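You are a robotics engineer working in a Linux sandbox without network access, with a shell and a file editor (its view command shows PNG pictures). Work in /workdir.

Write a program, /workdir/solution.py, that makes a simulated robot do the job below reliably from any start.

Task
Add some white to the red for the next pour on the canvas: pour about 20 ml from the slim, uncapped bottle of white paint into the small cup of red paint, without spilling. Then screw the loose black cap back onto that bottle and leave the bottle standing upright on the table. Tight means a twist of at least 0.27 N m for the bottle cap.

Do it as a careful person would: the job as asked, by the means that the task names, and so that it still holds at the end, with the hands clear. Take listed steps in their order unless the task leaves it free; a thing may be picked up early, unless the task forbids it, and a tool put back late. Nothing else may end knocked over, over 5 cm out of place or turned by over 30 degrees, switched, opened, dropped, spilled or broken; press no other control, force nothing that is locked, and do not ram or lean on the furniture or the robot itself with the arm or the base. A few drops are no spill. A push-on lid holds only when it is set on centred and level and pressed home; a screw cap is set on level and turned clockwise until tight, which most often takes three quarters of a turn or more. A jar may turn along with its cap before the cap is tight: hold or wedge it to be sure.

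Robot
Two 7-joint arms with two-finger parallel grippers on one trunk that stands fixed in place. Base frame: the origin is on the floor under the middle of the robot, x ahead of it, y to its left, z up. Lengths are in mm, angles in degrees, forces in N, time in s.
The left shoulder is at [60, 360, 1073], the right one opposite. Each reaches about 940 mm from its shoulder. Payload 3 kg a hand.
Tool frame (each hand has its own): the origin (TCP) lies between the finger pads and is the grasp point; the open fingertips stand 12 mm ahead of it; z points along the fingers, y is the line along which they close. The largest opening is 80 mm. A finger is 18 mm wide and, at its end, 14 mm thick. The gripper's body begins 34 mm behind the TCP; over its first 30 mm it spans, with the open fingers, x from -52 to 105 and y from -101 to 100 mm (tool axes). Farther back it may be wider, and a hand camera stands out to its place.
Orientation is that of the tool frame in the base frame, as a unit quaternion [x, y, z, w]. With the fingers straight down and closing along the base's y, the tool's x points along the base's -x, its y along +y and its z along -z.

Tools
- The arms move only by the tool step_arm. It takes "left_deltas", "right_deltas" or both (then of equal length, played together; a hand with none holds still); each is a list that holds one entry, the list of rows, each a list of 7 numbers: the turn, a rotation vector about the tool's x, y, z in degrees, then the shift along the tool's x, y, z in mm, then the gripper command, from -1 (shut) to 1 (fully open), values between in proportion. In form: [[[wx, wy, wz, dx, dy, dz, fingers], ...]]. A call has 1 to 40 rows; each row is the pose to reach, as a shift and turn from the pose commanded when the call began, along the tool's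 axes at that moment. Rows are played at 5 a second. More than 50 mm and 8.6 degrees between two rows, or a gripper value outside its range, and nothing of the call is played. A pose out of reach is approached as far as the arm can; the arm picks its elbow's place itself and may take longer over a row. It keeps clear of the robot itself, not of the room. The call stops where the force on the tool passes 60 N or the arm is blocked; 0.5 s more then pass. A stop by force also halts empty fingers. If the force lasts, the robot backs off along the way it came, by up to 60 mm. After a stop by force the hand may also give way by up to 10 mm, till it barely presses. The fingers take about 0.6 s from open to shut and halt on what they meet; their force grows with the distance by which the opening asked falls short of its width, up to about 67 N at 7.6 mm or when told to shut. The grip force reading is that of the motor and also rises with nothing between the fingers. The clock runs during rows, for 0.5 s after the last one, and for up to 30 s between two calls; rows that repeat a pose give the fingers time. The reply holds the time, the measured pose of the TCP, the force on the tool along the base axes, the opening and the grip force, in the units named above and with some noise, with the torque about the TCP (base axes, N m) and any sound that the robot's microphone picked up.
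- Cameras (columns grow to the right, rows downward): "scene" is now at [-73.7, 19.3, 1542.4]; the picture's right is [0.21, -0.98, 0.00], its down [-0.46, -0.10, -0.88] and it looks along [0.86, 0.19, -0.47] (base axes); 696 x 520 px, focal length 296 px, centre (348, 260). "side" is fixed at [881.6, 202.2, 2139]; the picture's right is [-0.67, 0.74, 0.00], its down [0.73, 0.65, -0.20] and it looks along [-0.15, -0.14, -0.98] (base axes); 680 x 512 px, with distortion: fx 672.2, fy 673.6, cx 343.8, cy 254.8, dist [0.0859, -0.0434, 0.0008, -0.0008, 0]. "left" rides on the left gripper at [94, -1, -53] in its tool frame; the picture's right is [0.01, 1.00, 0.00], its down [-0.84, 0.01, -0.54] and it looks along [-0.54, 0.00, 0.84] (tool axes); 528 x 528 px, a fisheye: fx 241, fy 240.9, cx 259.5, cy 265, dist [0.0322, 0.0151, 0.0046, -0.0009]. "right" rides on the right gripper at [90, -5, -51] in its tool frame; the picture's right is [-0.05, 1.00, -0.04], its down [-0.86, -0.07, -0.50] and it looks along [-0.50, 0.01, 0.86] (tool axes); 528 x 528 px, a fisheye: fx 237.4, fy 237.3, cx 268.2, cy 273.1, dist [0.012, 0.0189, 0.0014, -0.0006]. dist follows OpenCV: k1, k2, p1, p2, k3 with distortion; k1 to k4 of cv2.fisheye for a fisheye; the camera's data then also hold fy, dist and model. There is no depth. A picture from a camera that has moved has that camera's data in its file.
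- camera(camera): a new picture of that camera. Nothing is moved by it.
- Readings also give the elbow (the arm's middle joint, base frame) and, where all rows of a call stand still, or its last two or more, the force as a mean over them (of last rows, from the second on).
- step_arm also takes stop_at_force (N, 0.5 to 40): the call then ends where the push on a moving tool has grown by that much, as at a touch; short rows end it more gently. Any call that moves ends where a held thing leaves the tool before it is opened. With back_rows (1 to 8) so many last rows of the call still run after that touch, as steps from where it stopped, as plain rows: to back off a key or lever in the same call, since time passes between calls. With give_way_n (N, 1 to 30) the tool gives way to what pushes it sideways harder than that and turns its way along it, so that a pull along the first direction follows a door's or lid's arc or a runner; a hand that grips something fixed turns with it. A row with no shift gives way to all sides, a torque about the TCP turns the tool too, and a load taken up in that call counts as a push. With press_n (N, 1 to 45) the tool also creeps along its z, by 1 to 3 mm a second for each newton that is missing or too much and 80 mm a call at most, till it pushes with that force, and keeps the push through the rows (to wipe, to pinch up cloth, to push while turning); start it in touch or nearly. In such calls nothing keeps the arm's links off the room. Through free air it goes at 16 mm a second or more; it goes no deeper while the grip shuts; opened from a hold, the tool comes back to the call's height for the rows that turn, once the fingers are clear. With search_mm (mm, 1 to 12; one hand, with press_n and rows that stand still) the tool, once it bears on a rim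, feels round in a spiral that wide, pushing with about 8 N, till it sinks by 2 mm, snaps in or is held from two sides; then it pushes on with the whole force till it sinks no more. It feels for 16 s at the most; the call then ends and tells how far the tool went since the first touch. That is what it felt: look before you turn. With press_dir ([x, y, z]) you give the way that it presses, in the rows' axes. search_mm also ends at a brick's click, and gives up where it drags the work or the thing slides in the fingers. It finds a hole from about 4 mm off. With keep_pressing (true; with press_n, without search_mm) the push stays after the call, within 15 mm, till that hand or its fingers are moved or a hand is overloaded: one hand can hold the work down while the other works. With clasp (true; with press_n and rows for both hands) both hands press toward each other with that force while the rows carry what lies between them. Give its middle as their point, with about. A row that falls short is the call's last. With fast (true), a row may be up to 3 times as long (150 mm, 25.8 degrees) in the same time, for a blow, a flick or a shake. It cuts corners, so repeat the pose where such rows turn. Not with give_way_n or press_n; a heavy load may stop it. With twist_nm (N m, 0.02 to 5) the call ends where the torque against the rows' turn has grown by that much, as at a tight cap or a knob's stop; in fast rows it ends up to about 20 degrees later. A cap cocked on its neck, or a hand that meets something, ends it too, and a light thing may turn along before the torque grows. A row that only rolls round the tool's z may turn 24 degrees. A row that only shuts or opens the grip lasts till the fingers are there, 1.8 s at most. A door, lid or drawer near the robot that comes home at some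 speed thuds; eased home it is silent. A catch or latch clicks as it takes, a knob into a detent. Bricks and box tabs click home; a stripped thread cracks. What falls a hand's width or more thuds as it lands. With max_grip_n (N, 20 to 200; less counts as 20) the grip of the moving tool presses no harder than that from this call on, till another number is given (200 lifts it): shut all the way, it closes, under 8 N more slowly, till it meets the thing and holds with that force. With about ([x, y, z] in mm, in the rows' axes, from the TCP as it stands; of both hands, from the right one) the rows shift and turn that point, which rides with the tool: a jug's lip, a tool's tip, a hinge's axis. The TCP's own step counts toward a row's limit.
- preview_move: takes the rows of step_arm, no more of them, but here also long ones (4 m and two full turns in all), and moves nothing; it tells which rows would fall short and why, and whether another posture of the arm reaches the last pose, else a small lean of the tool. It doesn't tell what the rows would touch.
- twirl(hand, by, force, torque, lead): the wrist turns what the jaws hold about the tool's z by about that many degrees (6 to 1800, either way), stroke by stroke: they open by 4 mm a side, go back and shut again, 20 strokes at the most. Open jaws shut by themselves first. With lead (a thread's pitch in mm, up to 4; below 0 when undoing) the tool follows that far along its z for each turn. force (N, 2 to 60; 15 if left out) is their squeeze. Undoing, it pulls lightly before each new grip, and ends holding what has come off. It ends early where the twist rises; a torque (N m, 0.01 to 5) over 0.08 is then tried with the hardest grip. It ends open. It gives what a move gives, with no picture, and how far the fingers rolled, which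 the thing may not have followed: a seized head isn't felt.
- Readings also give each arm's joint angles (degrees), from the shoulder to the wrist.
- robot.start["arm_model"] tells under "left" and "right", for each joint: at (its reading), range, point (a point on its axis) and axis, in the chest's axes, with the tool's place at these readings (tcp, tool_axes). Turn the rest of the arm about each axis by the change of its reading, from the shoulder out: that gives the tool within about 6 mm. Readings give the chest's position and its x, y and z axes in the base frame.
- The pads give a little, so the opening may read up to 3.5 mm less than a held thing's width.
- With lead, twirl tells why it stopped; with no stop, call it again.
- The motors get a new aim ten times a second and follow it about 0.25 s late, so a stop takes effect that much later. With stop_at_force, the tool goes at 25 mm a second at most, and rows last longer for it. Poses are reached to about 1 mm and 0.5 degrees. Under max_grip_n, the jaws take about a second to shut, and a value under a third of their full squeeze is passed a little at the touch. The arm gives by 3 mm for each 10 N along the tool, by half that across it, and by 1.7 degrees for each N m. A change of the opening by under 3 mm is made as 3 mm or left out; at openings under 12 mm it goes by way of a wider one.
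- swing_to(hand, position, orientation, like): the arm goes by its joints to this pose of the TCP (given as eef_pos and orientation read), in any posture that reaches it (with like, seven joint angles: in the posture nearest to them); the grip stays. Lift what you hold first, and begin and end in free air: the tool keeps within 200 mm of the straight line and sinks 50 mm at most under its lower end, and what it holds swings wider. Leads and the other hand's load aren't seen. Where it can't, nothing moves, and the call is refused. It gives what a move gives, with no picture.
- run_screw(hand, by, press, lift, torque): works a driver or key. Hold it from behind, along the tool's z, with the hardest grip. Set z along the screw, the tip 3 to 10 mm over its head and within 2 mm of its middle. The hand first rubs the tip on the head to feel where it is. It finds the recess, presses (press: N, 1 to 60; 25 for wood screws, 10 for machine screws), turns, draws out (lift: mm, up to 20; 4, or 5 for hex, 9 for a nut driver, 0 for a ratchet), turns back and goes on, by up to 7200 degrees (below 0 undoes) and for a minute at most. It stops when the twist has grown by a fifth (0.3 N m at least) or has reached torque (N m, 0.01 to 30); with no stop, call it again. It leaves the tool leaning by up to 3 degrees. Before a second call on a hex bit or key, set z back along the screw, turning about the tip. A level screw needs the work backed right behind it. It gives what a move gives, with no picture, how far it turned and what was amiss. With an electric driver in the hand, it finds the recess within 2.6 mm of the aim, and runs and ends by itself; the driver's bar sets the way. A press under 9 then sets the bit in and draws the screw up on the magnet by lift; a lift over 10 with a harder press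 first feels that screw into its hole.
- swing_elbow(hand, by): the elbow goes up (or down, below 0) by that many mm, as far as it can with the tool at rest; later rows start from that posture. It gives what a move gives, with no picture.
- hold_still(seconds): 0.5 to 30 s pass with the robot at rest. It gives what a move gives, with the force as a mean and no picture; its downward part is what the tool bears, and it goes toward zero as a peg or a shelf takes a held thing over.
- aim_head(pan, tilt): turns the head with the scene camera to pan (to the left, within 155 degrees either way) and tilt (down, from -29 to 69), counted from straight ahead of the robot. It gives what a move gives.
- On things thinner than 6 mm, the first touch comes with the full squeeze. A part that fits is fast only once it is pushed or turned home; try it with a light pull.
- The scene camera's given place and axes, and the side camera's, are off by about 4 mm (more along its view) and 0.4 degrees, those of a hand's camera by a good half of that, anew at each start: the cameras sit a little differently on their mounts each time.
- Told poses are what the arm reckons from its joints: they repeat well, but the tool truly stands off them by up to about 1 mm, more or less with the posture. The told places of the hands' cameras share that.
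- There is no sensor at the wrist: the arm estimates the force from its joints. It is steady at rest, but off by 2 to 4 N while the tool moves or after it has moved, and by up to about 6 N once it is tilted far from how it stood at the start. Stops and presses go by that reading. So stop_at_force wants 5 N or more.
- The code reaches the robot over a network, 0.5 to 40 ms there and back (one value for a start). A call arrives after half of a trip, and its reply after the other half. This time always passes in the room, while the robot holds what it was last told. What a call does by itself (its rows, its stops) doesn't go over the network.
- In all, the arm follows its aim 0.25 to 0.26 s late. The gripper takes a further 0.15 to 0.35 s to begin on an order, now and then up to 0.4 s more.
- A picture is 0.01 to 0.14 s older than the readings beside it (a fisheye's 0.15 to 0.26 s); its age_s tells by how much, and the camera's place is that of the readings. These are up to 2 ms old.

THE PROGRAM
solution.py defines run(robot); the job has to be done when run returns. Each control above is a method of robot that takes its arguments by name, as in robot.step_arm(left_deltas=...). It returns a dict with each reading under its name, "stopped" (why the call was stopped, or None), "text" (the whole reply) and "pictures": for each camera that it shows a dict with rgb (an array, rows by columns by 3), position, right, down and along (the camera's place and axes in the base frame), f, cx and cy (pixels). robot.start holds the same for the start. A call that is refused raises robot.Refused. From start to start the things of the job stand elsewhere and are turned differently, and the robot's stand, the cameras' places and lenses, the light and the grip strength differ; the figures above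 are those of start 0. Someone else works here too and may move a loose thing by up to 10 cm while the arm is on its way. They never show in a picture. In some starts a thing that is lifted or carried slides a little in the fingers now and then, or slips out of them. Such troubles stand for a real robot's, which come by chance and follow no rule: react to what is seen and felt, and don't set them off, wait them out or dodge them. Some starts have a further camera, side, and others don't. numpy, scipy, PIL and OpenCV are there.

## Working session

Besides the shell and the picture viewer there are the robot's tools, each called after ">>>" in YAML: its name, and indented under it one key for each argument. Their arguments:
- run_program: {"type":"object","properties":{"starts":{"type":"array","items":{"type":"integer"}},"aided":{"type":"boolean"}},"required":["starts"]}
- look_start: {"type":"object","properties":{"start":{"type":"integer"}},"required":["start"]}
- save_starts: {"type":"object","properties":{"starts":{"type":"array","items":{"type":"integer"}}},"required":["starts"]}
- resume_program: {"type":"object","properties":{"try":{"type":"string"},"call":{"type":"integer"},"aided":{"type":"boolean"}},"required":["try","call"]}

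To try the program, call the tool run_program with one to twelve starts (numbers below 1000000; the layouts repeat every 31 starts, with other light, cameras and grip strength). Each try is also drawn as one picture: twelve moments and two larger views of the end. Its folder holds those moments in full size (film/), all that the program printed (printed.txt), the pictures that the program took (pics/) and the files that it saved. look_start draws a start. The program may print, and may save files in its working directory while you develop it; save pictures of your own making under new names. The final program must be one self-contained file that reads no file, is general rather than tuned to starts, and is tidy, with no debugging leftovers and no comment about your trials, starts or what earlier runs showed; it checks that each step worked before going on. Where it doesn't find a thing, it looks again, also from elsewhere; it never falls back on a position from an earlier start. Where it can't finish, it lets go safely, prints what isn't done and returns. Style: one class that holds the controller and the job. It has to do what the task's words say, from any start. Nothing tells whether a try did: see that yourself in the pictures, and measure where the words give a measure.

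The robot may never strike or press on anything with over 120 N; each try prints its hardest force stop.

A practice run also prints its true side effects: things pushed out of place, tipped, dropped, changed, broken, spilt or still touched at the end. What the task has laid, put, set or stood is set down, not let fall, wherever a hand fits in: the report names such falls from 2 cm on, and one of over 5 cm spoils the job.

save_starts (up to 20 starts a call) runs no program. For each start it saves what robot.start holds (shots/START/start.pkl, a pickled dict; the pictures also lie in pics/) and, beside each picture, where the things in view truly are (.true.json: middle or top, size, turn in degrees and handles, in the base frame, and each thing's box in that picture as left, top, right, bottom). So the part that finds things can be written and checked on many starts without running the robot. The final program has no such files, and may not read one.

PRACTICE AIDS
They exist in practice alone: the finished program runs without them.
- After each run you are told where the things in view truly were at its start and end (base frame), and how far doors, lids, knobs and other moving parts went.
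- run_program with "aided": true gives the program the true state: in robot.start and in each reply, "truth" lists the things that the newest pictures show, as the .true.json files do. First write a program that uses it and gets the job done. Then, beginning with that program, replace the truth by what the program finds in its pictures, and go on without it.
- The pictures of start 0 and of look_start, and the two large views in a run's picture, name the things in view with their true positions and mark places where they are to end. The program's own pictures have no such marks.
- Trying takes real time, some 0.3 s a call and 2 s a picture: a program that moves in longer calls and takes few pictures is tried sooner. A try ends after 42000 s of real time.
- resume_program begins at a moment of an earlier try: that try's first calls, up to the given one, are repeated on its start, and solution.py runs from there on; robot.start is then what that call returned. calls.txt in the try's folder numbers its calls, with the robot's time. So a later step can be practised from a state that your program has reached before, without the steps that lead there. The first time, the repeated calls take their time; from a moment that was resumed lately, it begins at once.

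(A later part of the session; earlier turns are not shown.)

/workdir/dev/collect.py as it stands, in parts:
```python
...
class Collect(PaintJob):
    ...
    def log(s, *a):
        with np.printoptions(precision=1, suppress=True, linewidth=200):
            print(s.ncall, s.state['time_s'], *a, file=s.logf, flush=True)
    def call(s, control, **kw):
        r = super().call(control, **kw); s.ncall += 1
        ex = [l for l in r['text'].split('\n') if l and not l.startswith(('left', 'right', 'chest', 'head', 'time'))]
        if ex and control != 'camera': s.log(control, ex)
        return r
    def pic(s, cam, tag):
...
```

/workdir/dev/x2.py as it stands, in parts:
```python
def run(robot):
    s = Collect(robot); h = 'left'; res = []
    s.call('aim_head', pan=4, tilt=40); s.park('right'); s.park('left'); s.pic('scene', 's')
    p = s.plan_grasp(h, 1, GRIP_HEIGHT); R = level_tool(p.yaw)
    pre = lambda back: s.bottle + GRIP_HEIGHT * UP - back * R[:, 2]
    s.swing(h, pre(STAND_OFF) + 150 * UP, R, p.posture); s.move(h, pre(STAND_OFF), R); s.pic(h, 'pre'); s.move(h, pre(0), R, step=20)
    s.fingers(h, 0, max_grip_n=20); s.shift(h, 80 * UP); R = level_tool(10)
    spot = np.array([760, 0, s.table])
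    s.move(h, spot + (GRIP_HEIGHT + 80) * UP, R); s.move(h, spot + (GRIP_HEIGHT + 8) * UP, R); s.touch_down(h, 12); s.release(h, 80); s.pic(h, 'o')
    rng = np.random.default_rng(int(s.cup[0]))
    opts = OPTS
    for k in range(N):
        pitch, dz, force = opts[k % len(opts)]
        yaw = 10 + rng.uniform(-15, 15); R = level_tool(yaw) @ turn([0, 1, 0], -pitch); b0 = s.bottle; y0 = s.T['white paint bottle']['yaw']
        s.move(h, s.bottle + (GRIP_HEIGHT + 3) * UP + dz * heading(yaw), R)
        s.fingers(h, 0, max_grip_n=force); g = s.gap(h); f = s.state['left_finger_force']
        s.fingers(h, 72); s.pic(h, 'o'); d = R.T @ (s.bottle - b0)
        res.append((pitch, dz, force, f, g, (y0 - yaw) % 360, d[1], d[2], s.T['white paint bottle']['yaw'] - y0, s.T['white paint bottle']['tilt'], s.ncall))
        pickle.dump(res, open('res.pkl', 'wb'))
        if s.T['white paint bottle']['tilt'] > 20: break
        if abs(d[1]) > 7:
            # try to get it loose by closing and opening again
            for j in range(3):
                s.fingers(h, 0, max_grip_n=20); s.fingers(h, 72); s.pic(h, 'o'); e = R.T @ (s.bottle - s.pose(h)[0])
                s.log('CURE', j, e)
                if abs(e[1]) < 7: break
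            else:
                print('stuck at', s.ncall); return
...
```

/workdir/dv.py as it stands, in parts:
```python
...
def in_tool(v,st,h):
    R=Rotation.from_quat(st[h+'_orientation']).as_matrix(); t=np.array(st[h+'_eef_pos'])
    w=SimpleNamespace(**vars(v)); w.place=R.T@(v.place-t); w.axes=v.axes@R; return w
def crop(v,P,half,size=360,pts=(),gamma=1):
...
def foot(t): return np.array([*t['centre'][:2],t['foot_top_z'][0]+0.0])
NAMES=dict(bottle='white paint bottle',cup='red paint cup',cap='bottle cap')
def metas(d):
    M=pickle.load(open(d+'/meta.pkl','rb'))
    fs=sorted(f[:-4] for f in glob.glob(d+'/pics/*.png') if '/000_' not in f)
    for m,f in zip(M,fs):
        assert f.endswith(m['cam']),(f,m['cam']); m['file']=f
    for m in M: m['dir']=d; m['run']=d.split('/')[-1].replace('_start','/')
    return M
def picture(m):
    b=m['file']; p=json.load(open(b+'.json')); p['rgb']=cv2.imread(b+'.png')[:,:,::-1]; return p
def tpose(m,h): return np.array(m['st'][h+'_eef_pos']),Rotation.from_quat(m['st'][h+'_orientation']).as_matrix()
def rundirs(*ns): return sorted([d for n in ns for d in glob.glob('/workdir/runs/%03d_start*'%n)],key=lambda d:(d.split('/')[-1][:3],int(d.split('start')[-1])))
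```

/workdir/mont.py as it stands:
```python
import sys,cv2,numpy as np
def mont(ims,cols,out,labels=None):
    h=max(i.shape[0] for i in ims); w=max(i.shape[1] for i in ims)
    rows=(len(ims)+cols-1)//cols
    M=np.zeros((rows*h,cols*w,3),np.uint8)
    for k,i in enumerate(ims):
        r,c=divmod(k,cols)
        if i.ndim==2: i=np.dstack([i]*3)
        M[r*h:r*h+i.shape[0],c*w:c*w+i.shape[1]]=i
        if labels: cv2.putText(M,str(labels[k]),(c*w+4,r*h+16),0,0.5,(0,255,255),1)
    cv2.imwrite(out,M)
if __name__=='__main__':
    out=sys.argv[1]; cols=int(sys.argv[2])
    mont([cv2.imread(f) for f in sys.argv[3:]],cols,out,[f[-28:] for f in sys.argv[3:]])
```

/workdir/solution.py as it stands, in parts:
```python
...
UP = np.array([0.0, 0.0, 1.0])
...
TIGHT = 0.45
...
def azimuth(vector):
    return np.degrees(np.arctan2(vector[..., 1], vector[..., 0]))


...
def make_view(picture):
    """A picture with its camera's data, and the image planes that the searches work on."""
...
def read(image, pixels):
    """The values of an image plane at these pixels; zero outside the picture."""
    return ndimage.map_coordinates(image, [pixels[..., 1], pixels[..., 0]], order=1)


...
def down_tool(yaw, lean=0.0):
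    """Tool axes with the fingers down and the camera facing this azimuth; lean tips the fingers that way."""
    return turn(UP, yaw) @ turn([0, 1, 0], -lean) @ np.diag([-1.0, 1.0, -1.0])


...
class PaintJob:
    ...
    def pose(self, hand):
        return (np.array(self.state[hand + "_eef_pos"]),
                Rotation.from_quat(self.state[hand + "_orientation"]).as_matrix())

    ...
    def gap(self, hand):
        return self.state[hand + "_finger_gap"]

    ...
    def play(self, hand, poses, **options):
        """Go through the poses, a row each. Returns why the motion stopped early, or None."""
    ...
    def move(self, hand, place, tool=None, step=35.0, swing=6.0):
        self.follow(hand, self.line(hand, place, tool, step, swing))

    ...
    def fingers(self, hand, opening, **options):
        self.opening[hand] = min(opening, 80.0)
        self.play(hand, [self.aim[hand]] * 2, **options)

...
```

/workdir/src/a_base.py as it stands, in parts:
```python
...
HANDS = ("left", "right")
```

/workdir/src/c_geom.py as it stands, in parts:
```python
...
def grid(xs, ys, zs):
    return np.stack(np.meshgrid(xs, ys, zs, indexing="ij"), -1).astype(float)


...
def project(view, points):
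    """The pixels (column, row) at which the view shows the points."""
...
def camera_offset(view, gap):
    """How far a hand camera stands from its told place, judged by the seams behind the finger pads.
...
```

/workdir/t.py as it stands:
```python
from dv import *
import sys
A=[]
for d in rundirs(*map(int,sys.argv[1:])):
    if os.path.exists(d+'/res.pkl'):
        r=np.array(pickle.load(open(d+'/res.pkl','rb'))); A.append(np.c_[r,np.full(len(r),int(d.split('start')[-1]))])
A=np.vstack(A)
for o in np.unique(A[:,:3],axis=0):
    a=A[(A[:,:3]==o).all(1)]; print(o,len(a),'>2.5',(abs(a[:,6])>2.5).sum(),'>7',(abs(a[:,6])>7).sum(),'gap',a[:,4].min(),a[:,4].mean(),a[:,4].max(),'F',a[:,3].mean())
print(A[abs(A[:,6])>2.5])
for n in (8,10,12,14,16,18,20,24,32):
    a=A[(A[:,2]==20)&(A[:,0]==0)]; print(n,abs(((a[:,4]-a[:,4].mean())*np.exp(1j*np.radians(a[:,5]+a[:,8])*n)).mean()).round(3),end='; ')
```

View /workdir/v/a.png

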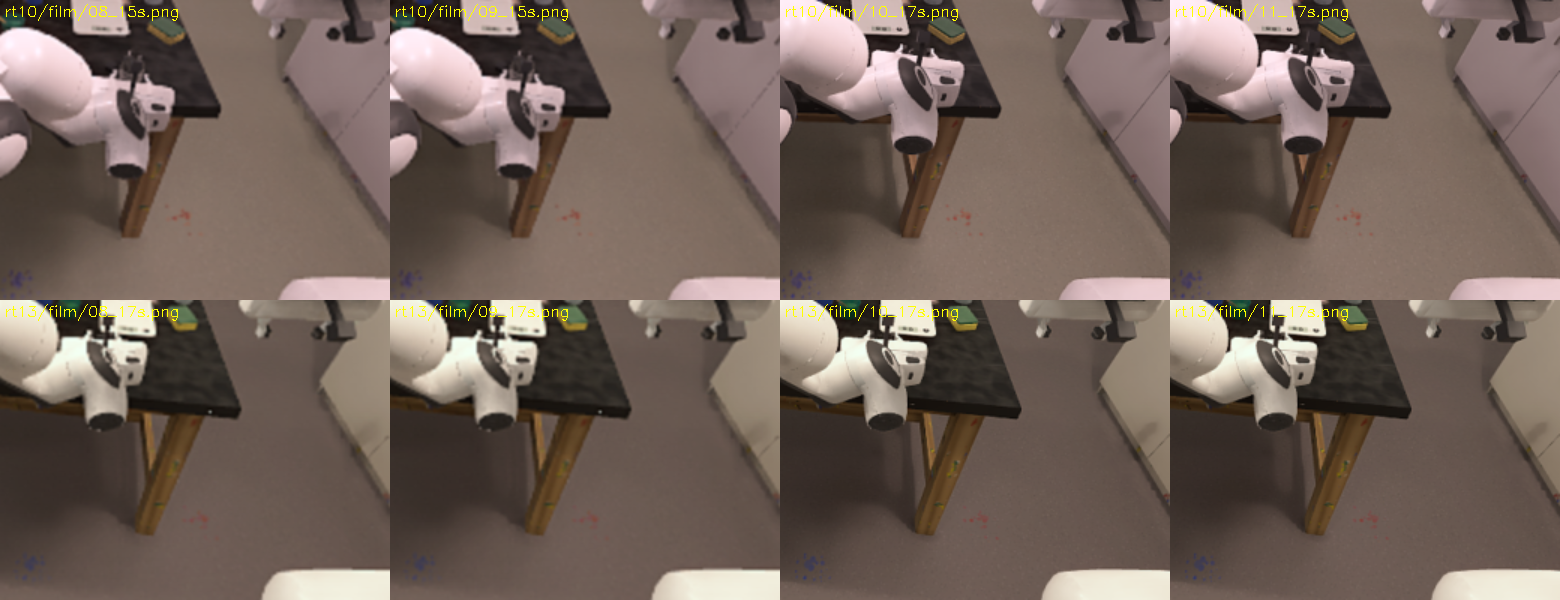

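```bash
cd /workdir && cat > dev/x3.py <<'EOF'

def run(robot):
    s = Collect(robot); h = 'left'; s.opening[h] = 0
    print(s.gap(h), s.state['left_finger_force'])
    for k in range(9):
        s.play(h, [(s.aim[h][0] + 10 * UP, s.aim[h][1])]); s.pic(h, 'l'); s.log(s.state['left_finger_force'])
    print(open('log.txt').read().replace("('cup', [818.0, 386.0, 818.0], 0), ('cap', [769.0, -160.0, 800.0], 0)",''))
EOF
cat src/*.py dev/collect.py dev/x3.py > solution.py
```

```text
(no output)
```

>>> resume_program:
  try: "014_start10"
  call: 9
  aided: true

```text
start 10: the program ran to its end; ended at 22 s after 18 calls; force stops 0; side effects: bottle white is still touched; picture: runs/015_start10/film.png
truly, at the start (base frame, mm): white paint bottle middle [669.0, -193.0, 868.0], turned -106.0 degrees; red paint cup middle [818.0, 386.0, 818.0], turned -105.0 degrees; bottle cap middle [769.0, -160.0, 800.0], turned -33.0 degrees
truly, at the end (base frame, mm): white paint bottle middle [673.0, -194.0, 927.0], turned -104.0 degrees; red paint cup middle [818.0, 386.0, 818.0], turned -105.0 degrees; bottle cap middle [769.0, -160.0, 800.0], turned -33.0 degrees; scale tare button middle [935.0, -199.0, 811.0], slid to -0.0 (shut 0.0, open 2.0); sponge middle [945.0, -343.0, 808.0]; scale middle [1019.0, -142.0, 801.0], turned -88.0 degrees; green paint cup middle [912.0, 125.0, 818.0], turned -95.0 degrees; green-tipped stir stick middle [905.0, 148.0, 840.0], turned 107.0 degrees
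truly, parts that move: scale tare button slides from 0 (shut) to 2 (open) mm: -0 at the start, -0 to -0 on the way, -0 at the end
52.4 16.3
2 16.1 left l [ 669.4 -193.1  865. ] 52.4 [('bottle', [669.0, -194.0, 878.0], 0), ]
2 16.1 16.2
4 16.9 left l [ 669.3 -193.   874.8] 52.4 [('bottle', [669.0, -193.0, 888.0], 0), ]
4 16.9 16.7
6 17.6 left l [ 669.3 -193.   886.3] 52.9 [('bottle', [673.0, -194.0, 868.0], 0), ]
6 17.6 18.5
8 18.5 left l [ 669.2 -192.6  894.8] 52.7 [('bottle', [672.0, -193.0, 877.0], 0), ]
8 18.5 18.1
10 19.2 left l [ 669.1 -192.4  904.8] 52.7 [('bottle', [672.0, -193.0, 887.0], 0), ]
10 19.2 17.1
12 19.9 left l [ 669.4 -192.4  914.5] 52.7 [('bottle', [672.0, -193.0, 897.0], 0), ]
12 19.9 17.7
14 20.6 left l [ 669.2 -192.2  924.3] 52.7 [('bottle', [672.0, -193.0, 907.0], 0), ]
14 20.6 16.9
16 21.4 left l [ 669.4 -192.9  934.8] 52.7 [('bottle', [673.0, -194.0, 917.0], 0), ]
16 21.4 17.3
18 22.1 left l [ 669.6 -192.5  944.7] 52.7 [('bottle', [673.0, -194.0, 927.0], 0), ]
18 22.1 17.7
```

```bash
cd /workdir && sed -i 's/^OPTS = .*/OPTS = [(3, 0, 200), (6, 0, 200), (0, 5, 200), (0, -5, 200)]; N = 48/; s/s.fingers(h, 0, max_grip_n=20); s.shift(h, 80/s.fingers(h, 0); s.shift(h, 80/' dev/x2.py && cat src/*.py dev/collect.py dev/x2.py > solution.py
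```

```text
(no output)
```

>>> run_program:
  starts: [26,4,6,10,13,16,17,20,22,25]
  aided: true

```text
start 26: the program ran to its end; ended at 154 s after 133 calls; force stops 0; side effects: bottle white is still touched; picture: runs/016_start26/film.png
truly, at the start (base frame, mm): white paint bottle middle [781.0, -7.0, 883.0], turned 107.0 degrees; red paint cup middle [789.0, 237.0, 833.0], turned -116.0 degrees; bottle cap middle [817.0, -281.0, 815.0], turned -72.0 degrees
truly, at the end (base frame, mm): white paint bottle middle [757.0, 9.0, 883.0], turned 95.0 degrees; red paint cup middle [789.0, 237.0, 833.0], turned -116.0 degrees; green-tipped stir stick middle [989.0, -8.0, 854.0], turned 78.0 degrees; green paint cup middle [984.0, -31.0, 833.0], turned -124.0 degrees; bottle cap middle [817.0, -281.0, 815.0], turned -72.0 degrees; scale tare button middle [960.0, -272.0, 826.0], slid to -0.0 (shut 0.0, open 2.0); blue-tipped stir stick middle [1124.0, -95.0, 852.0], turned -150.0 degrees; scale middle [1057.0, -241.0, 816.0], turned -105.0 degrees; blue paint cup middle [1142.0, -84.0, 833.0], turned -46.0 degrees
truly, parts that move: scale tare button slides from 0 (shut) to 2 (open) mm: -0 at the start, -0 to -0 on the way, -0 at the end
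stuck at 133

start 4: the program ran to its end; ended at 253 s after 220 calls; force stops 0; side effects: the hand isn't clear of bottle white; picture: runs/016_start4/film.png
truly, at the start (base frame, mm): white paint bottle middle [759.0, 28.0, 880.0], turned 160.0 degrees; red paint cup middle [885.0, 422.0, 830.0], turned -152.0 degrees
truly, at the end (base frame, mm): white paint bottle middle [750.0, 17.0, 880.0], turned 146.0 degrees; red paint cup middle [885.0, 422.0, 830.0], turned -152.0 degrees; bottle cap middle [868.0, -77.0, 811.0], turned -57.0 degrees; scale tare button middle [1002.0, 29.0, 822.0], slid to -0.0 (shut 0.0, open 2.0); green paint cup middle [1006.0, 240.0, 830.0], turned -133.0 degrees; scale middle [1102.0, 9.0, 812.0], turned -134.0 degrees; green-tipped stir stick middle [1015.0, 263.0, 851.0], turned 69.0 degrees; sponge middle [1114.0, -204.0, 820.0]; blue-tipped stir stick middle [1168.0, 158.0, 849.0], turned 145.0 degrees
truly, parts that move: scale tare button slides from 0 (shut) to 2 (open) mm: -0 at the start, -0 to -0 on the way, -0 at the end

start 6: the program ran to its end; ended at 247 s after 214 calls; force stops 0; side effects: the hand isn't clear of bottle white; picture: runs/016_start6/film.png
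truly, at the start (base frame, mm): white paint bottle middle [757.0, 182.0, 883.0], turned 3.0 degrees; red paint cup middle [781.0, 342.0, 833.0], turned -62.0 degrees
truly, at the end (base frame, mm): white paint bottle middle [749.0, 10.0, 883.0], turned -15.0 degrees; red paint cup middle [781.0, 342.0, 833.0], turned -62.0 degrees; bottle cap middle [789.0, -117.0, 815.0], turned -138.0 degrees; green-tipped stir stick middle [936.0, 95.0, 855.0], turned 123.0 degrees; green paint cup middle [949.0, 75.0, 833.0], turned -79.0 degrees; scale middle [1017.0, -65.0, 816.0], turned -55.0 degrees; scale tare button middle [978.0, -159.0, 826.0], slid to -0.0 (shut 0.0, open 2.0); blue-tipped stir stick middle [1038.0, 149.0, 852.0], turned -165.0 degrees; blue paint cup middle [1058.0, 155.0, 833.0], turned -60.0 degrees; sponge middle [949.0, -298.0, 823.0]
truly, parts that move: scale tare button slides from 0 (shut) to 2 (open) mm: -0 at the start, -0 to -0 on the way, -0 at the end

start 10: the program ran to its end; ended at 244 s after 214 calls; force stops 0; side effects: the hand isn't clear of bottle white; picture: runs/016_start10/film.png
truly, at the start (base frame, mm): white paint bottle middle [669.0, -193.0, 868.0], turned -106.0 degrees; red paint cup middle [818.0, 386.0, 818.0], turned -105.0 degrees; bottle cap middle [769.0, -160.0, 800.0], turned -33.0 degrees
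truly, at the end (base frame, mm): white paint bottle middle [753.0, -4.0, 868.0], turned -101.0 degrees; red paint cup middle [818.0, 386.0, 818.0], turned -105.0 degrees; bottle cap middle [769.0, -160.0, 800.0], turned -33.0 degrees; green paint cup middle [912.0, 125.0, 818.0], turned -95.0 degrees; green-tipped stir stick middle [905.0, 148.0, 840.0], turned 107.0 degrees; scale tare button middle [935.0, -199.0, 811.0], slid to -0.0 (shut 0.0, open 2.0); scale middle [1019.0, -142.0, 801.0], turned -88.0 degrees; blue-tipped stir stick middle [1083.0, 67.0, 837.0], turned -167.0 degrees; blue paint cup middle [1104.0, 72.0, 818.0], turned -62.0 degrees; sponge middle [945.0, -343.0, 808.0]
truly, parts that move: scale tare button slides from 0 (shut) to 2 (open) mm: -0 at the start, -0 to -0 on the way, -0 at the end

start 13: the program ran to its end; ended at 69 s after 56 calls; force stops 0; side effects: bottle white is still touched; picture: runs/016_start13/film.png
truly, at the start (base frame, mm): white paint bottle middle [711.0, -131.0, 882.0], turned 157.0 degrees; red paint cup middle [744.0, 317.0, 832.0], turned 140.0 degrees; bottle cap middle [770.0, -233.0, 813.0], turned -151.0 degrees
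truly, at the end (base frame, mm): white paint bottle middle [763.0, -6.0, 882.0], turned 162.0 degrees; red paint cup middle [744.0, 317.0, 832.0], turned 140.0 degrees; green-tipped stir stick middle [997.0, -46.0, 853.0], turned 140.0 degrees; bottle cap middle [770.0, -233.0, 813.0], turned -151.0 degrees; green paint cup middle [1015.0, -61.0, 832.0], turned -62.0 degrees; blue-tipped stir stick middle [1082.0, 40.0, 851.0], turned 112.0 degrees; blue paint cup middle [1090.0, 21.0, 832.0], turned -144.0 degrees; scale tare button middle [916.0, -296.0, 824.0], slid to -0.0 (shut 0.0, open 2.0); scale middle [1007.0, -249.0, 814.0], turned -95.0 degrees
truly, parts that move: scale tare button slides from 0 (shut) to 2 (open) mm: -0 at the start, -0 to -0 on the way, -0 at the end
stuck at 56

start 16: the program ran to its end; ended at 245 s after 211 calls; force stops 0; side effects: the hand isn't clear of bottle white; picture: runs/016_start16/film.png
truly, at the start (base frame, mm): white paint bottle middle [755.0, -153.0, 868.0], turned -56.0 degrees; red paint cup middle [837.0, 156.0, 818.0], turned -58.0 degrees; green-tipped stir stick middle [919.0, 23.0, 839.0], turned 122.0 degrees; bottle cap middle [768.0, -226.0, 799.0], turned -77.0 degrees; green paint cup middle [931.0, 3.0, 818.0], turned -80.0 degrees
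truly, at the end (base frame, mm): white paint bottle middle [757.0, 4.0, 868.0], turned -39.0 degrees; red paint cup middle [837.0, 156.0, 818.0], turned -58.0 degrees; green-tipped stir stick middle [919.0, 23.0, 839.0], turned 122.0 degrees; green paint cup middle [931.0, 3.0, 818.0], turned -80.0 degrees; bottle cap middle [768.0, -226.0, 799.0], turned -77.0 degrees; scale tare button middle [891.0, -216.0, 810.0], slid to -0.0 (shut 0.0, open 2.0); scale middle [992.0, -207.0, 800.0], turned -118.0 degrees; blue-tipped stir stick middle [1101.0, -41.0, 837.0], turned 115.0 degrees; blue paint cup middle [1110.0, -60.0, 818.0], turned -141.0 degrees; yellow-tipped stir stick middle [1172.0, 47.0, 840.0], turned 95.0 degrees; yellow paint cup middle [1174.0, 23.0, 818.0], turned -133.0 degrees
truly, parts that move: scale tare button slides from 0 (shut) to 2 (open) mm: -0 at the start, -0 to -0 on the way, -0 at the end

start 17: the program ran to its end; ended at 238 s after 214 calls; force stops 0; side effects: the hand isn't clear of bottle white; picture: runs/016_start17/film.png
truly, at the start (base frame, mm): white paint bottle middle [859.0, 78.0, 872.0], turned -67.0 degrees; red paint cup middle [726.0, 388.0, 822.0], turned 140.0 degrees; bottle cap middle [787.0, -158.0, 804.0], turned -126.0 degrees
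truly, at the end (base frame, mm): white paint bottle middle [745.0, 26.0, 872.0], turned -60.0 degrees; red paint cup middle [726.0, 388.0, 822.0], turned 140.0 degrees; scale tare button middle [881.0, -89.0, 815.0], slid to -0.0 (shut 0.0, open 2.0); bottle cap middle [787.0, -158.0, 804.0], turned -126.0 degrees; green paint cup middle [934.0, 134.0, 822.0], turned -121.0 degrees; green-tipped stir stick middle [938.0, 157.0, 844.0], turned 81.0 degrees; scale middle [983.0, -87.0, 805.0], turned -121.0 degrees; blue-tipped stir stick middle [1039.0, 110.0, 841.0], turned -147.0 degrees; blue paint cup middle [1057.0, 122.0, 822.0], turned -43.0 degrees; sponge middle [955.0, -327.0, 812.0]; yellow-tipped stir stick middle [1153.0, 163.0, 845.0], turned 130.0 degrees; yellow paint cup middle [1169.0, 144.0, 822.0], turned -98.0 degrees
truly, parts that move: scale tare button slides from 0 (shut) to 2 (open) mm: -0 at the start, -0 to -0 on the way, -0 at the end

start 20: the program ran to its end; ended at 238 s after 211 calls; force stops 0; side effects: the hand isn't clear of bottle white; picture: runs/016_start20/film.png
truly, at the start (base frame, mm): white paint bottle middle [848.0, 112.0, 879.0], turned 119.0 degrees; red paint cup middle [832.0, 350.0, 829.0], turned -48.0 degrees; bottle cap middle [856.0, -118.0, 810.0], turned -26.0 degrees
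truly, at the end (base frame, mm): white paint bottle middle [765.0, -19.0, 879.0], turned 111.0 degrees; red paint cup middle [832.0, 350.0, 829.0], turned -48.0 degrees; bottle cap middle [856.0, -118.0, 810.0], turned -26.0 degrees; green paint cup middle [1026.0, 93.0, 829.0], turned -102.0 degrees; green-tipped stir stick middle [1021.0, 116.0, 850.0], turned 100.0 degrees; scale tare button middle [1023.0, -158.0, 821.0], slid to -0.0 (shut 0.0, open 2.0); scale middle [1108.0, -102.0, 811.0], turned -89.0 degrees; blue-tipped stir stick middle [1179.0, 126.0, 848.0], turned 113.0 degrees; blue paint cup middle [1188.0, 106.0, 829.0], turned -143.0 degrees
truly, parts that move: scale tare button slides from 0 (shut) to 2 (open) mm: -0 at the start, -0 to -0 on the way, -0 at the end

start 22: the program ran to its end; ended at 205 s after 181 calls; force stops 0; side effects: bottle white is still touched; picture: runs/016_start22/film.png
truly, at the start (base frame, mm): white paint bottle middle [799.0, 94.0, 874.0], turned -133.0 degrees; red paint cup middle [776.0, 346.0, 824.0], turned 155.0 degrees; bottle cap middle [780.0, -131.0, 805.0], turned -71.0 degrees
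truly, at the end (base frame, mm): white paint bottle middle [742.0, 45.0, 874.0], turned -131.0 degrees; red paint cup middle [776.0, 346.0, 824.0], turned 155.0 degrees; bottle cap middle [780.0, -131.0, 805.0], turned -71.0 degrees; green-tipped stir stick middle [995.0, 174.0, 845.0], turned 124.0 degrees; blue-tipped stir stick middle [1027.0, 93.0, 843.0], turned 117.0 degrees; green paint cup middle [1008.0, 155.0, 824.0], turned -78.0 degrees; blue paint cup middle [1037.0, 74.0, 824.0], turned -139.0 degrees; scale tare button middle [945.0, -186.0, 817.0], slid to -0.0 (shut 0.0, open 2.0); scale middle [1043.0, -157.0, 806.0], turned -106.0 degrees
truly, parts that move: scale tare button slides from 0 (shut) to 2 (open) mm: -0 at the start, -0 to -0 on the way, -0 at the end
stuck at 181

start 25: the program ran to its end; ended at 242 s after 214 calls; force stops 0; side effects: the hand isn't clear of bottle white; picture: runs/016_start25/film.png
truly, at the start (base frame, mm): white paint bottle middle [875.0, 30.0, 883.0], turned 160.0 degrees; red paint cup middle [726.0, 195.0, 833.0], turned -147.0 degrees; bottle cap middle [833.0, -131.0, 815.0], turned -108.0 degrees
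truly, at the end (base frame, mm): white paint bottle middle [762.0, 1.0, 883.0], turned 168.0 degrees; red paint cup middle [726.0, 195.0, 833.0], turned -147.0 degrees; bottle cap middle [833.0, -131.0, 815.0], turned -108.0 degrees; scale tare button middle [960.0, -144.0, 826.0], slid to -0.0 (shut 0.0, open 2.0); green-tipped stir stick middle [978.0, 152.0, 855.0], turned 137.0 degrees; green paint cup middle [995.0, 135.0, 833.0], turned -65.0 degrees; scale middle [1055.0, -106.0, 816.0], turned -101.0 degrees; blue-tipped stir stick middle [1132.0, 120.0, 852.0], turned -144.0 degrees; sponge middle [1003.0, -310.0, 823.0]; blue paint cup middle [1150.0, 132.0, 833.0], turned -40.0 degrees
truly, parts that move: scale tare button slides from 0 (shut) to 2 (open) mm: -0 at the start, -0 to -0 on the way, -0 at the end; orange pot lid turns from 0 (shut) to 130 (open) degrees: -0 at the start, -0 to -0 on the way, -0 at the end
```

```bash
cd /workdir; sed -i '/^for n in (8/,$d' t.py; cp t.py stick.py; python3 stick.py 16
```

```text
[  0.  -5. 200.] 100 >2.5 10 >7 9 gap 49.0 50.8 52.1 F 47.073
[  0.   5. 200.] 101 >2.5 5 >7 5 gap 49.6 50.94059405940593 52.4 F 47.495049504950494
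[  3.   0. 200.] 101 >2.5 1 >7 1 gap 49.6 50.87920792079208 52.3 F 47.28217821782178
[  6.   0. 200.] 101 >2.5 1 >7 1 gap 49.6 50.94257425742575 52.3 F 47.16831683168316
[[  0.     5.   200.    60.5   50.   139.58  -9.76   2.38   5.     0.    79.     4.  ]
 [  0.    -5.   200.    60.2   50.5  151.87   8.2    0.85  -2.     0.   118.     4.  ]
 [  0.    -5.   200.    60.9   49.5  162.22  -9.6   -5.72 -13.     0.   185.     4.  ]
 [  0.    -5.   200.    37.5   50.6  349.32   8.9   -2.42   3.     0.    83.     6.  ]
 [  0.    -5.   200.    37.    51.5  329.81  -4.76  -1.52  -4.     0.   214.     6.  ]
 [  0.    -5.   200.    56.4   50.4  251.68  -9.69  -6.01 -13.     0.   195.    10.  ]
 [  0.     5.   200.    55.    51.3  158.81   9.39   1.36  -3.     0.    47.    13.  ]
 [  3.     0.   200.    32.5   51.6  273.99   8.62  -4.76  19.     0.    23.    17.  ]
 [  0.    -5.   200.    41.2   50.5  219.7  -11.     0.25   0.     0.    51.    22.  ]
 [  0.     5.   200.    42.3   50.5  221.13   8.97  -0.76   1.     0.   114.    22.  ]
 [  0.    -5.   200.    41.6   50.5  229.42   8.1   -3.8    9.     0.   121.    22.  ]
 [  0.    -5.   200.    41.2   50.9  220.15 -10.64  -4.09  -8.     0.   172.    22.  ]
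 [  0.    -5.   200.    34.7   51.8  148.13  -9.97   1.25   4.     0.    99.    25.  ]
 [  0.     5.   200.    67.2   49.9  111.53 -10.21   4.55   9.     0.    47.    26.  ]
 [  6.     0.   200.    67.4   50.6  118.58  -9.99  -0.45  -3.     1.    62.    26.  ]
 [  0.     5.   200.    67.7   49.9   99.23   9.66   1.91  -4.     0.    69.    26.  ]
 [  0.    -5.   200.    65.3   49.6  100.27  -9.86  -5.73 -13.     0.   124.    26.  ]]
```

```bash
cd /workdir && python3 - <<'EOF'
from dv import *
for d in rundirs(11,12):
    M=metas(d); g={}
    for m in M:
        if m['cam']=='left': g.setdefault(m['tag'],m)
    if 'tw' not in g: continue
    v=in_tool(make_view(picture(g['tw'])),g['tw']['st'],'left')
    print(d[-7:],'left yaw %.0f'%azimuth(tpose(g['tw'],'left')[1][:,2]),'right yaw',[int(azimuth(-tpose(g[t],'right')[1][:,0])) for t in('touch','tw')],'cam',v.place, 'dp',tpose(g['tw'],'right')[0]-tpose(g['touch'],'right')[0])
EOF
cat > dev/x4.py <<'EOF'

def run(robot):
    s = Collect(robot); h, r = 'left', 'right'; s.opening[h] = 0; s.opening[r] = 0
    for k in range(8):
        rep = s.call('twirl', hand=r, by=70, force=20, torque=TIGHT, lead=3); s.aim[r] = s.pose(r)
        s.log('yaw', azimuth(-s.pose(r)[1][:, 0]), s.pose(r)[0], s.gap(r)); s.pic(h, 't'); s.log(s.T['bottle cap']['yaw'], s.T['white paint bottle']['yaw'])
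        if rep['stopped'] and k > 4: break
        s.opening[r] = 46; s.move(r, s.aim[r][0], down_tool(45), swing=20)
    print(open('log.txt').read().replace("('cup', [789.0, 237.0, 833.0], 0),",''))
EOF
cat src/*.py dev/collect.py dev/x4.py > solution.py
```

```text
_start2 left yaw 9 right yaw [45, 2] cam [ 89.53  -4.21 -52.  ] dp [ 0.3 -0.4 -2.9]
_start6 left yaw 12 right yaw [45, -8] cam [ 83.7    4.17 -50.06] dp [-0.1 -0.3 -2.9]
_start7 left yaw 9 right yaw [45, -16] cam [ 86.4   -2.08 -51.31] dp [-1.  -0.2 -2.9]
_start8 left yaw 10 right yaw [45, 52] cam [ 83.15  -2.73 -49.34] dp [-0.6 -2.  -3. ]
start10 left yaw 11 right yaw [45, -8] cam [ 90.65   4.24 -49.79] dp [-0.2 -0.6 -3.2]
start11 left yaw 9 right yaw [45, 63] cam [ 91.1    4.4  -53.83] dp [ 0.7 -0.6 -4.4]
start12 left yaw -62 right yaw [45, 56] cam [ 88.22  -6.14 -53.15] dp [-4.6 -2.9 -1.9]
start13 left yaw 8 right yaw [45, 0] cam [ 91.     4.71 -48.89] dp [-0.1 -0.3 -2.7]
start14 left yaw 11 right yaw [44, 22] cam [ 91.23  -4.55 -50.51] dp [ 6.3  2.5 -4. ]
start15 left yaw 9 right yaw [44, -8] cam [ 82.95  -3.62 -51.19] dp [-1.2 -1.3 -1.7]
start16 left yaw 9 right yaw [45, 49] cam [ 90.61   0.46 -49.44] dp [-0.7 -0.7 -3.5]
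start17 left yaw 11 right yaw [45, 55] cam [ 83.84   0.78 -48.04] dp [-1.1 -0.6 -5.3]
start18 left yaw 10 right yaw [45, -8] cam [ 89.48   4.45 -53.82] dp [ 0.3 -0.1 -2.8]
start19 left yaw 8 right yaw [45, -6] cam [ 91.07   0.45 -49.86] dp [ 0.3 -0.3 -3.2]
start21 left yaw 13 right yaw [44, 50] cam [ 86.07   3.7  -51.81] dp [ 0.2 -1.4 -1.9]
start23 left yaw 12 right yaw [45, -2] cam [ 90.19   0.06 -52.7 ] dp [ 1.  -0.5 -2.5]
start24 left yaw 10 right yaw [44, 51] cam [ 89.66  -2.32 -50.29] dp [ 1.3 -1.2 -8.1]
start25 left yaw 12 right yaw [44, 44] cam [ 89.5    2.62 -52.89] dp [-1.4 -1.8 -2.2]
start26 left yaw 8 right yaw [45, -3] cam [ 92.4   -3.66 -53.63] dp [-0.1 -0.1 -3. ]
start27 left yaw 19 right yaw [45, 0] cam [ 84.1   -5.14 -51.82] dp [ 0.5  0.3 -2.6]
```

>>> resume_program:
  try: "012_start26"
  call: 62
  aided: true

```text
start 26: the program ran to its end; ended at 134 s after 17 calls; force stops 0; side effects: bottle white is still touched; picture: runs/017_start26/film.png
truly, at the start (base frame, mm): white paint bottle middle [781.0, -7.0, 883.0], turned 107.0 degrees; red paint cup middle [789.0, 237.0, 833.0], turned -116.0 degrees; bottle cap middle [817.0, -281.0, 815.0], turned -72.0 degrees
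truly, at the end (base frame, mm): white paint bottle middle [735.0, -20.0, 883.0], turned 108.0 degrees; red paint cup middle [789.0, 237.0, 833.0], turned -116.0 degrees; bottle cap middle [735.0, -20.0, 955.0], turned 0.0 degrees; green paint cup middle [984.0, -31.0, 833.0], turned -124.0 degrees; green-tipped stir stick middle [989.0, -8.0, 854.0], turned 78.0 degrees; scale tare button middle [960.0, -272.0, 826.0], slid to -0.0 (shut 0.0, open 2.0); scale middle [1057.0, -241.0, 816.0], turned -105.0 degrees; blue-tipped stir stick middle [1124.0, -95.0, 852.0], turned -150.0 degrees; blue paint cup middle [1142.0, -84.0, 833.0], turned -46.0 degrees
truly, parts that move: scale tare button slides from 0 (shut) to 2 (open) mm: -0 at the start, -0 to -0 on the way, -0 at the end; spray bottle trigger turns from 0 (shut) to 20 (open) degrees: -0 at the start, -0 to -0 on the way, -0 at the end; orange pot lid turns from 0 (shut) to 130 (open) degrees: -0 at the start, -0 to -0 on the way, -0 at the end
1 73.9 twirl ['fingers rolled: 70.0', 'strokes: 2']
1 73.9 yaw -25.18190122534507 [734.8 -19.6 965.8] 45.8
2 73.9 left t [735.5 -19.2 870.4] 52.2 [('bottle', [735.0, -20.0, 883.0], 0),  ('cap', [735.0, -20.0, 957.0], 0)]
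2 73.9 -163.0 108.0
4 83.8 twirl ['fingers rolled: 70.0', 'strokes: 2']
4 83.8 yaw -24.95803963334506 [734.1 -20.  965.3] 45.8
5 83.8 left t [735.5 -19.2 870.4] 52.2 [('bottle', [735.0, -20.0, 883.0], 0),  ('cap', [735.0, -20.0, 957.0], 0)]
5 83.8 127.0 108.0
7 93.6 twirl ['fingers rolled: 70.0', 'strokes: 2']
7 93.6 yaw -24.82152540318636 [734.1 -19.2 964.3] 45.8
8 93.6 left t [735.4 -19.3 870.4] 52.2 [('bottle', [735.0, -20.0, 883.0], 0),  ('cap', [735.0, -20.0, 956.0], 0)]
8 93.6 57.0 108.0
10 103.4 twirl ['fingers rolled: 70.0', 'strokes: 2']
10 103.4 yaw -25.29380486547746 [734.8 -19.7 964.4] 47.0
11 103.4 left t [735.5 -19.2 870.4] 52.2 [('bottle', [735.0, -20.0, 883.0], 0),  ('cap', [735.0, -20.0, 955.0], 0)]
11 103.4 -2.0 108.0
13 119.2 twirl ['fingers rolled: 9.0', 'strokes: 2', 'stopped: the twist at the wrist rose to the torque asked for']
13 119.2 yaw 37.81204630512138 [735.1 -19.6 964.3] 46.1
14 119.2 left t [735.5 -19.2 870.4] 52.2 [('bottle', [735.0, -20.0, 883.0], 0),  ('cap', [735.0, -20.0, 955.0], 0)]
14 119.2 1.0 108.0
16 133.9 twirl ['fingers rolled: 2.0', 'strokes: 2', 'stopped: the twist at the wrist rose to the torque asked for']
16 133.9 yaw 32.77248716363349 [735.5 -19.4 964.1] 46.1
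17 133.9 left t [735.5 -19.2 870.4] 52.2 [('bottle', [735.0, -20.0, 883.0], 0),  ('cap', [735.0, -20.0, 955.0], 0)]
17 133.9 0.0 108.0
```

```bash
cd /workdir && cat > dev/x4.py <<'EOF'

def run(robot):
    s = Collect(robot); h, r = 'left', 'right'; s.opening[h] = 0; s.opening[r] = 46
    s.move(r, s.aim[r][0], down_tool(55), swing=20)
    s.fingers(r, 0, max_grip_n=200); p = s.aim[r][0]
    for a in [20, 35, 45] + list(range(49, 100, 3)):
        s.play(r, [(p, down_tool(55 - a))] * 3); s.pic(h, 't')
        print(a, 'yaw %.1f' % azimuth(-s.pose(r)[1][:, 0]), s.state['right_torque'][2], s.state['left_torque'][2], s.state['right_finger_force'], s.T['bottle cap']['yaw'], s.T['white paint bottle']['yaw'])
    print([l for l in open('log.txt') if 'heard' in l or 'stopped' in l])
EOF
cat src/*.py dev/collect.py dev/x4.py > solution.py; tail -12 runs/017_start26/calls.txt | tr '\n' ';'
```

```text
68 85.6 s step_arm;69 93.6 s twirl;70 93.6 s camera;71 95.4 s step_arm;72 103.4 s twirl;73 103.4 s camera;74 105.2 s step_arm;75 119.2 s twirl;76 119.2 s camera;77 120.0 s step_arm;78 133.9 s twirl;79 133.9 s camera;
```

>>> resume_program:
  try: "017_start26"
  call: 69
  aided: true

```text
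start 26: the program ran to its end; ended at 121 s after 42 calls; force stops 0; side effects: bottle white is still touched; bottle white/cap is still touched; picture: runs/018_start26/film.png
truly, at the start (base frame, mm): white paint bottle middle [781.0, -7.0, 883.0], turned 107.0 degrees; red paint cup middle [789.0, 237.0, 833.0], turned -116.0 degrees; bottle cap middle [817.0, -281.0, 815.0], turned -72.0 degrees
truly, at the end (base frame, mm): white paint bottle middle [735.0, -20.0, 884.0], turned 105.0 degrees; red paint cup middle [789.0, 237.0, 833.0], turned -116.0 degrees; bottle cap middle [735.0, -19.0, 956.0], turned -7.0 degrees; green paint cup middle [984.0, -31.0, 833.0], turned -124.0 degrees; green-tipped stir stick middle [989.0, -8.0, 854.0], turned 78.0 degrees; scale tare button middle [960.0, -272.0, 826.0], slid to -0.0 (shut 0.0, open 2.0); scale middle [1057.0, -241.0, 816.0], turned -105.0 degrees; blue-tipped stir stick middle [1124.0, -95.0, 852.0], turned -150.0 degrees; blue paint cup middle [1142.0, -84.0, 833.0], turned -46.0 degrees
truly, parts that move: scale tare button slides from 0 (shut) to 2 (open) mm: -0 at the start, -0 to -0 on the way, -0 at the end
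20 yaw 35.2 -0.05 -0.18 68.3 36.0 108.0
35 yaw 20.0 -0.04 -0.15 67.8 21.0 108.0
45 yaw 10.2 -0.02 -0.18 67.3 11.0 108.0
49 yaw 6.1 0.05 -0.19 68.0 7.0 108.0
52 yaw 3.1 -0.04 -0.2 67.9 4.0 108.0
55 yaw 0.1 0.05 -0.21 67.6 1.0 108.0
58 yaw -3.0 0.02 -0.29 67.9 -2.0 108.0
61 yaw -4.7 0.64 -0.81 67.3 -4.0 107.0
64 yaw -7.3 1.64 -1.81 67.6 -6.0 105.0
67 yaw -11.7 1.72 -2.07 67.4 -7.0 105.0
70 yaw -15.1 1.75 -1.93 68.2 -7.0 105.0
73 yaw -17.9 1.75 -1.89 67.8 -7.0 105.0
76 yaw -21.2 1.53 -1.75 68.3 -6.0 106.0
79 yaw -24.4 1.41 -1.62 68.1 -6.0 106.0
82 yaw -27.8 1.24 -1.33 68.6 -5.0 106.0
85 yaw -30.5 1.42 -1.52 68.0 -6.0 106.0
88 yaw -32.9 1.53 -1.77 67.3 -7.0 105.0
91 yaw -35.9 1.85 -1.99 67.8 -7.0 105.0
94 yaw -38.8 1.8 -1.91 68.0 -7.0 105.0
97 yaw -41.8 1.69 -1.91 67.9 -7.0 105.0
[]
```

```bash
cd /workdir && cat >> dv.py <<'EOF'
_off={}
def offsets(M):
    d=M[0]['dir']
    if d not in _off:
        o={}
        for h in HANDS:
            for m in M:
                if m['cam']==h and m['st'][h+'_finger_gap']>79:
                    r=camera_offset(in_tool(make_view(picture(m)),m['st'],h),m['st'][h+'_finger_gap'])
                    if r is not None: o[h]=r; break
        _off[d]=o
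    return _off[d]
def view_of(M,m):
    v=make_view(picture(m))
    if m['cam'] in HANDS: v.place=v.place+tpose(m,m['cam'])[1]@offsets(M)[m['cam']]
    return v
def get(M,cam,tag,k=0):
    r=[m for m in M if m['cam']==cam and m['tag']==tag]
    return r[k] if r else None
def true(m,k): return foot(m['truth'][NAMES[k]])
def topview(v,z,xs=np.arange(1100,540,-2.),ys=np.arange(560,-420,-2.)):
    px=project(v,grid(xs,ys,[z])[:,:,0]).astype(np.float32)
    return cv2.remap(v.rgb[:,:,::-1].astype(np.uint8),px[...,0],px[...,1],cv2.INTER_LINEAR)
EOF
cat > t.py <<'EOF'
from dv import *
ims=[];lab=[]
for d in [d for d in rundirs(11,12) if d.split('start')[-1] in('0','3','4','12','19')]:
    M=metas(d)
    for c,t in(('left','survey'),('right','survey'),('right','survey3'),('scene','survey3')):
        m=get(M,c,t); ims.append(cv2.resize(topview(view_of(M,m),true(M[-1],'cup')[2]),None,fx=.8,fy=.8)); lab.append(m['run']+c+t)
mont(ims,4,'v/a.png',lab)
EOF
python3 t.py
```

```text
(no output)
```

View /workdir/v/a.png

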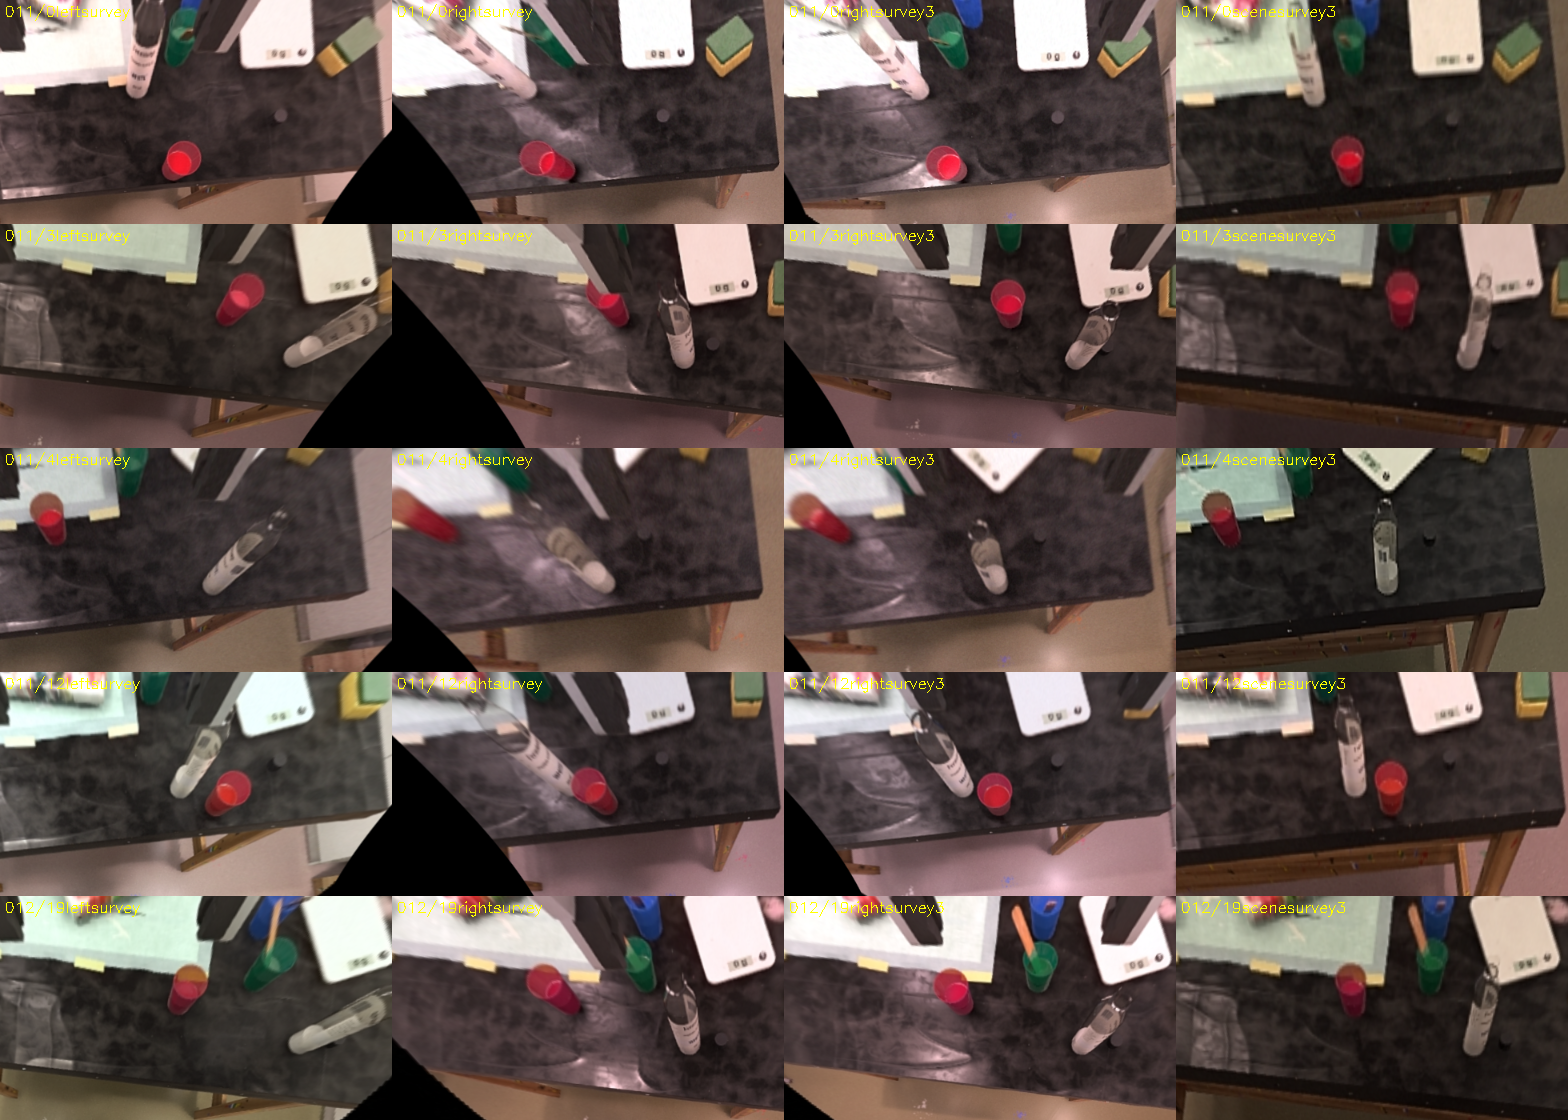

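```bash
cd /workdir && cat > t.py <<'EOF'
from dv import *
ims=[];lab=[];i2=[]
for d in rundirs(11,12):
    M=metas(d); m=get(M,'left','pre'); v=view_of(M,m); b=true(m,'bottle')
    ims.append(crop(v,b+75*UP,135,390)[:,97:293]); lab.append(m['run'])
mont(ims,8,'v/a.png',lab)
EOF
python3 t.py
```

```text
(no output)
```

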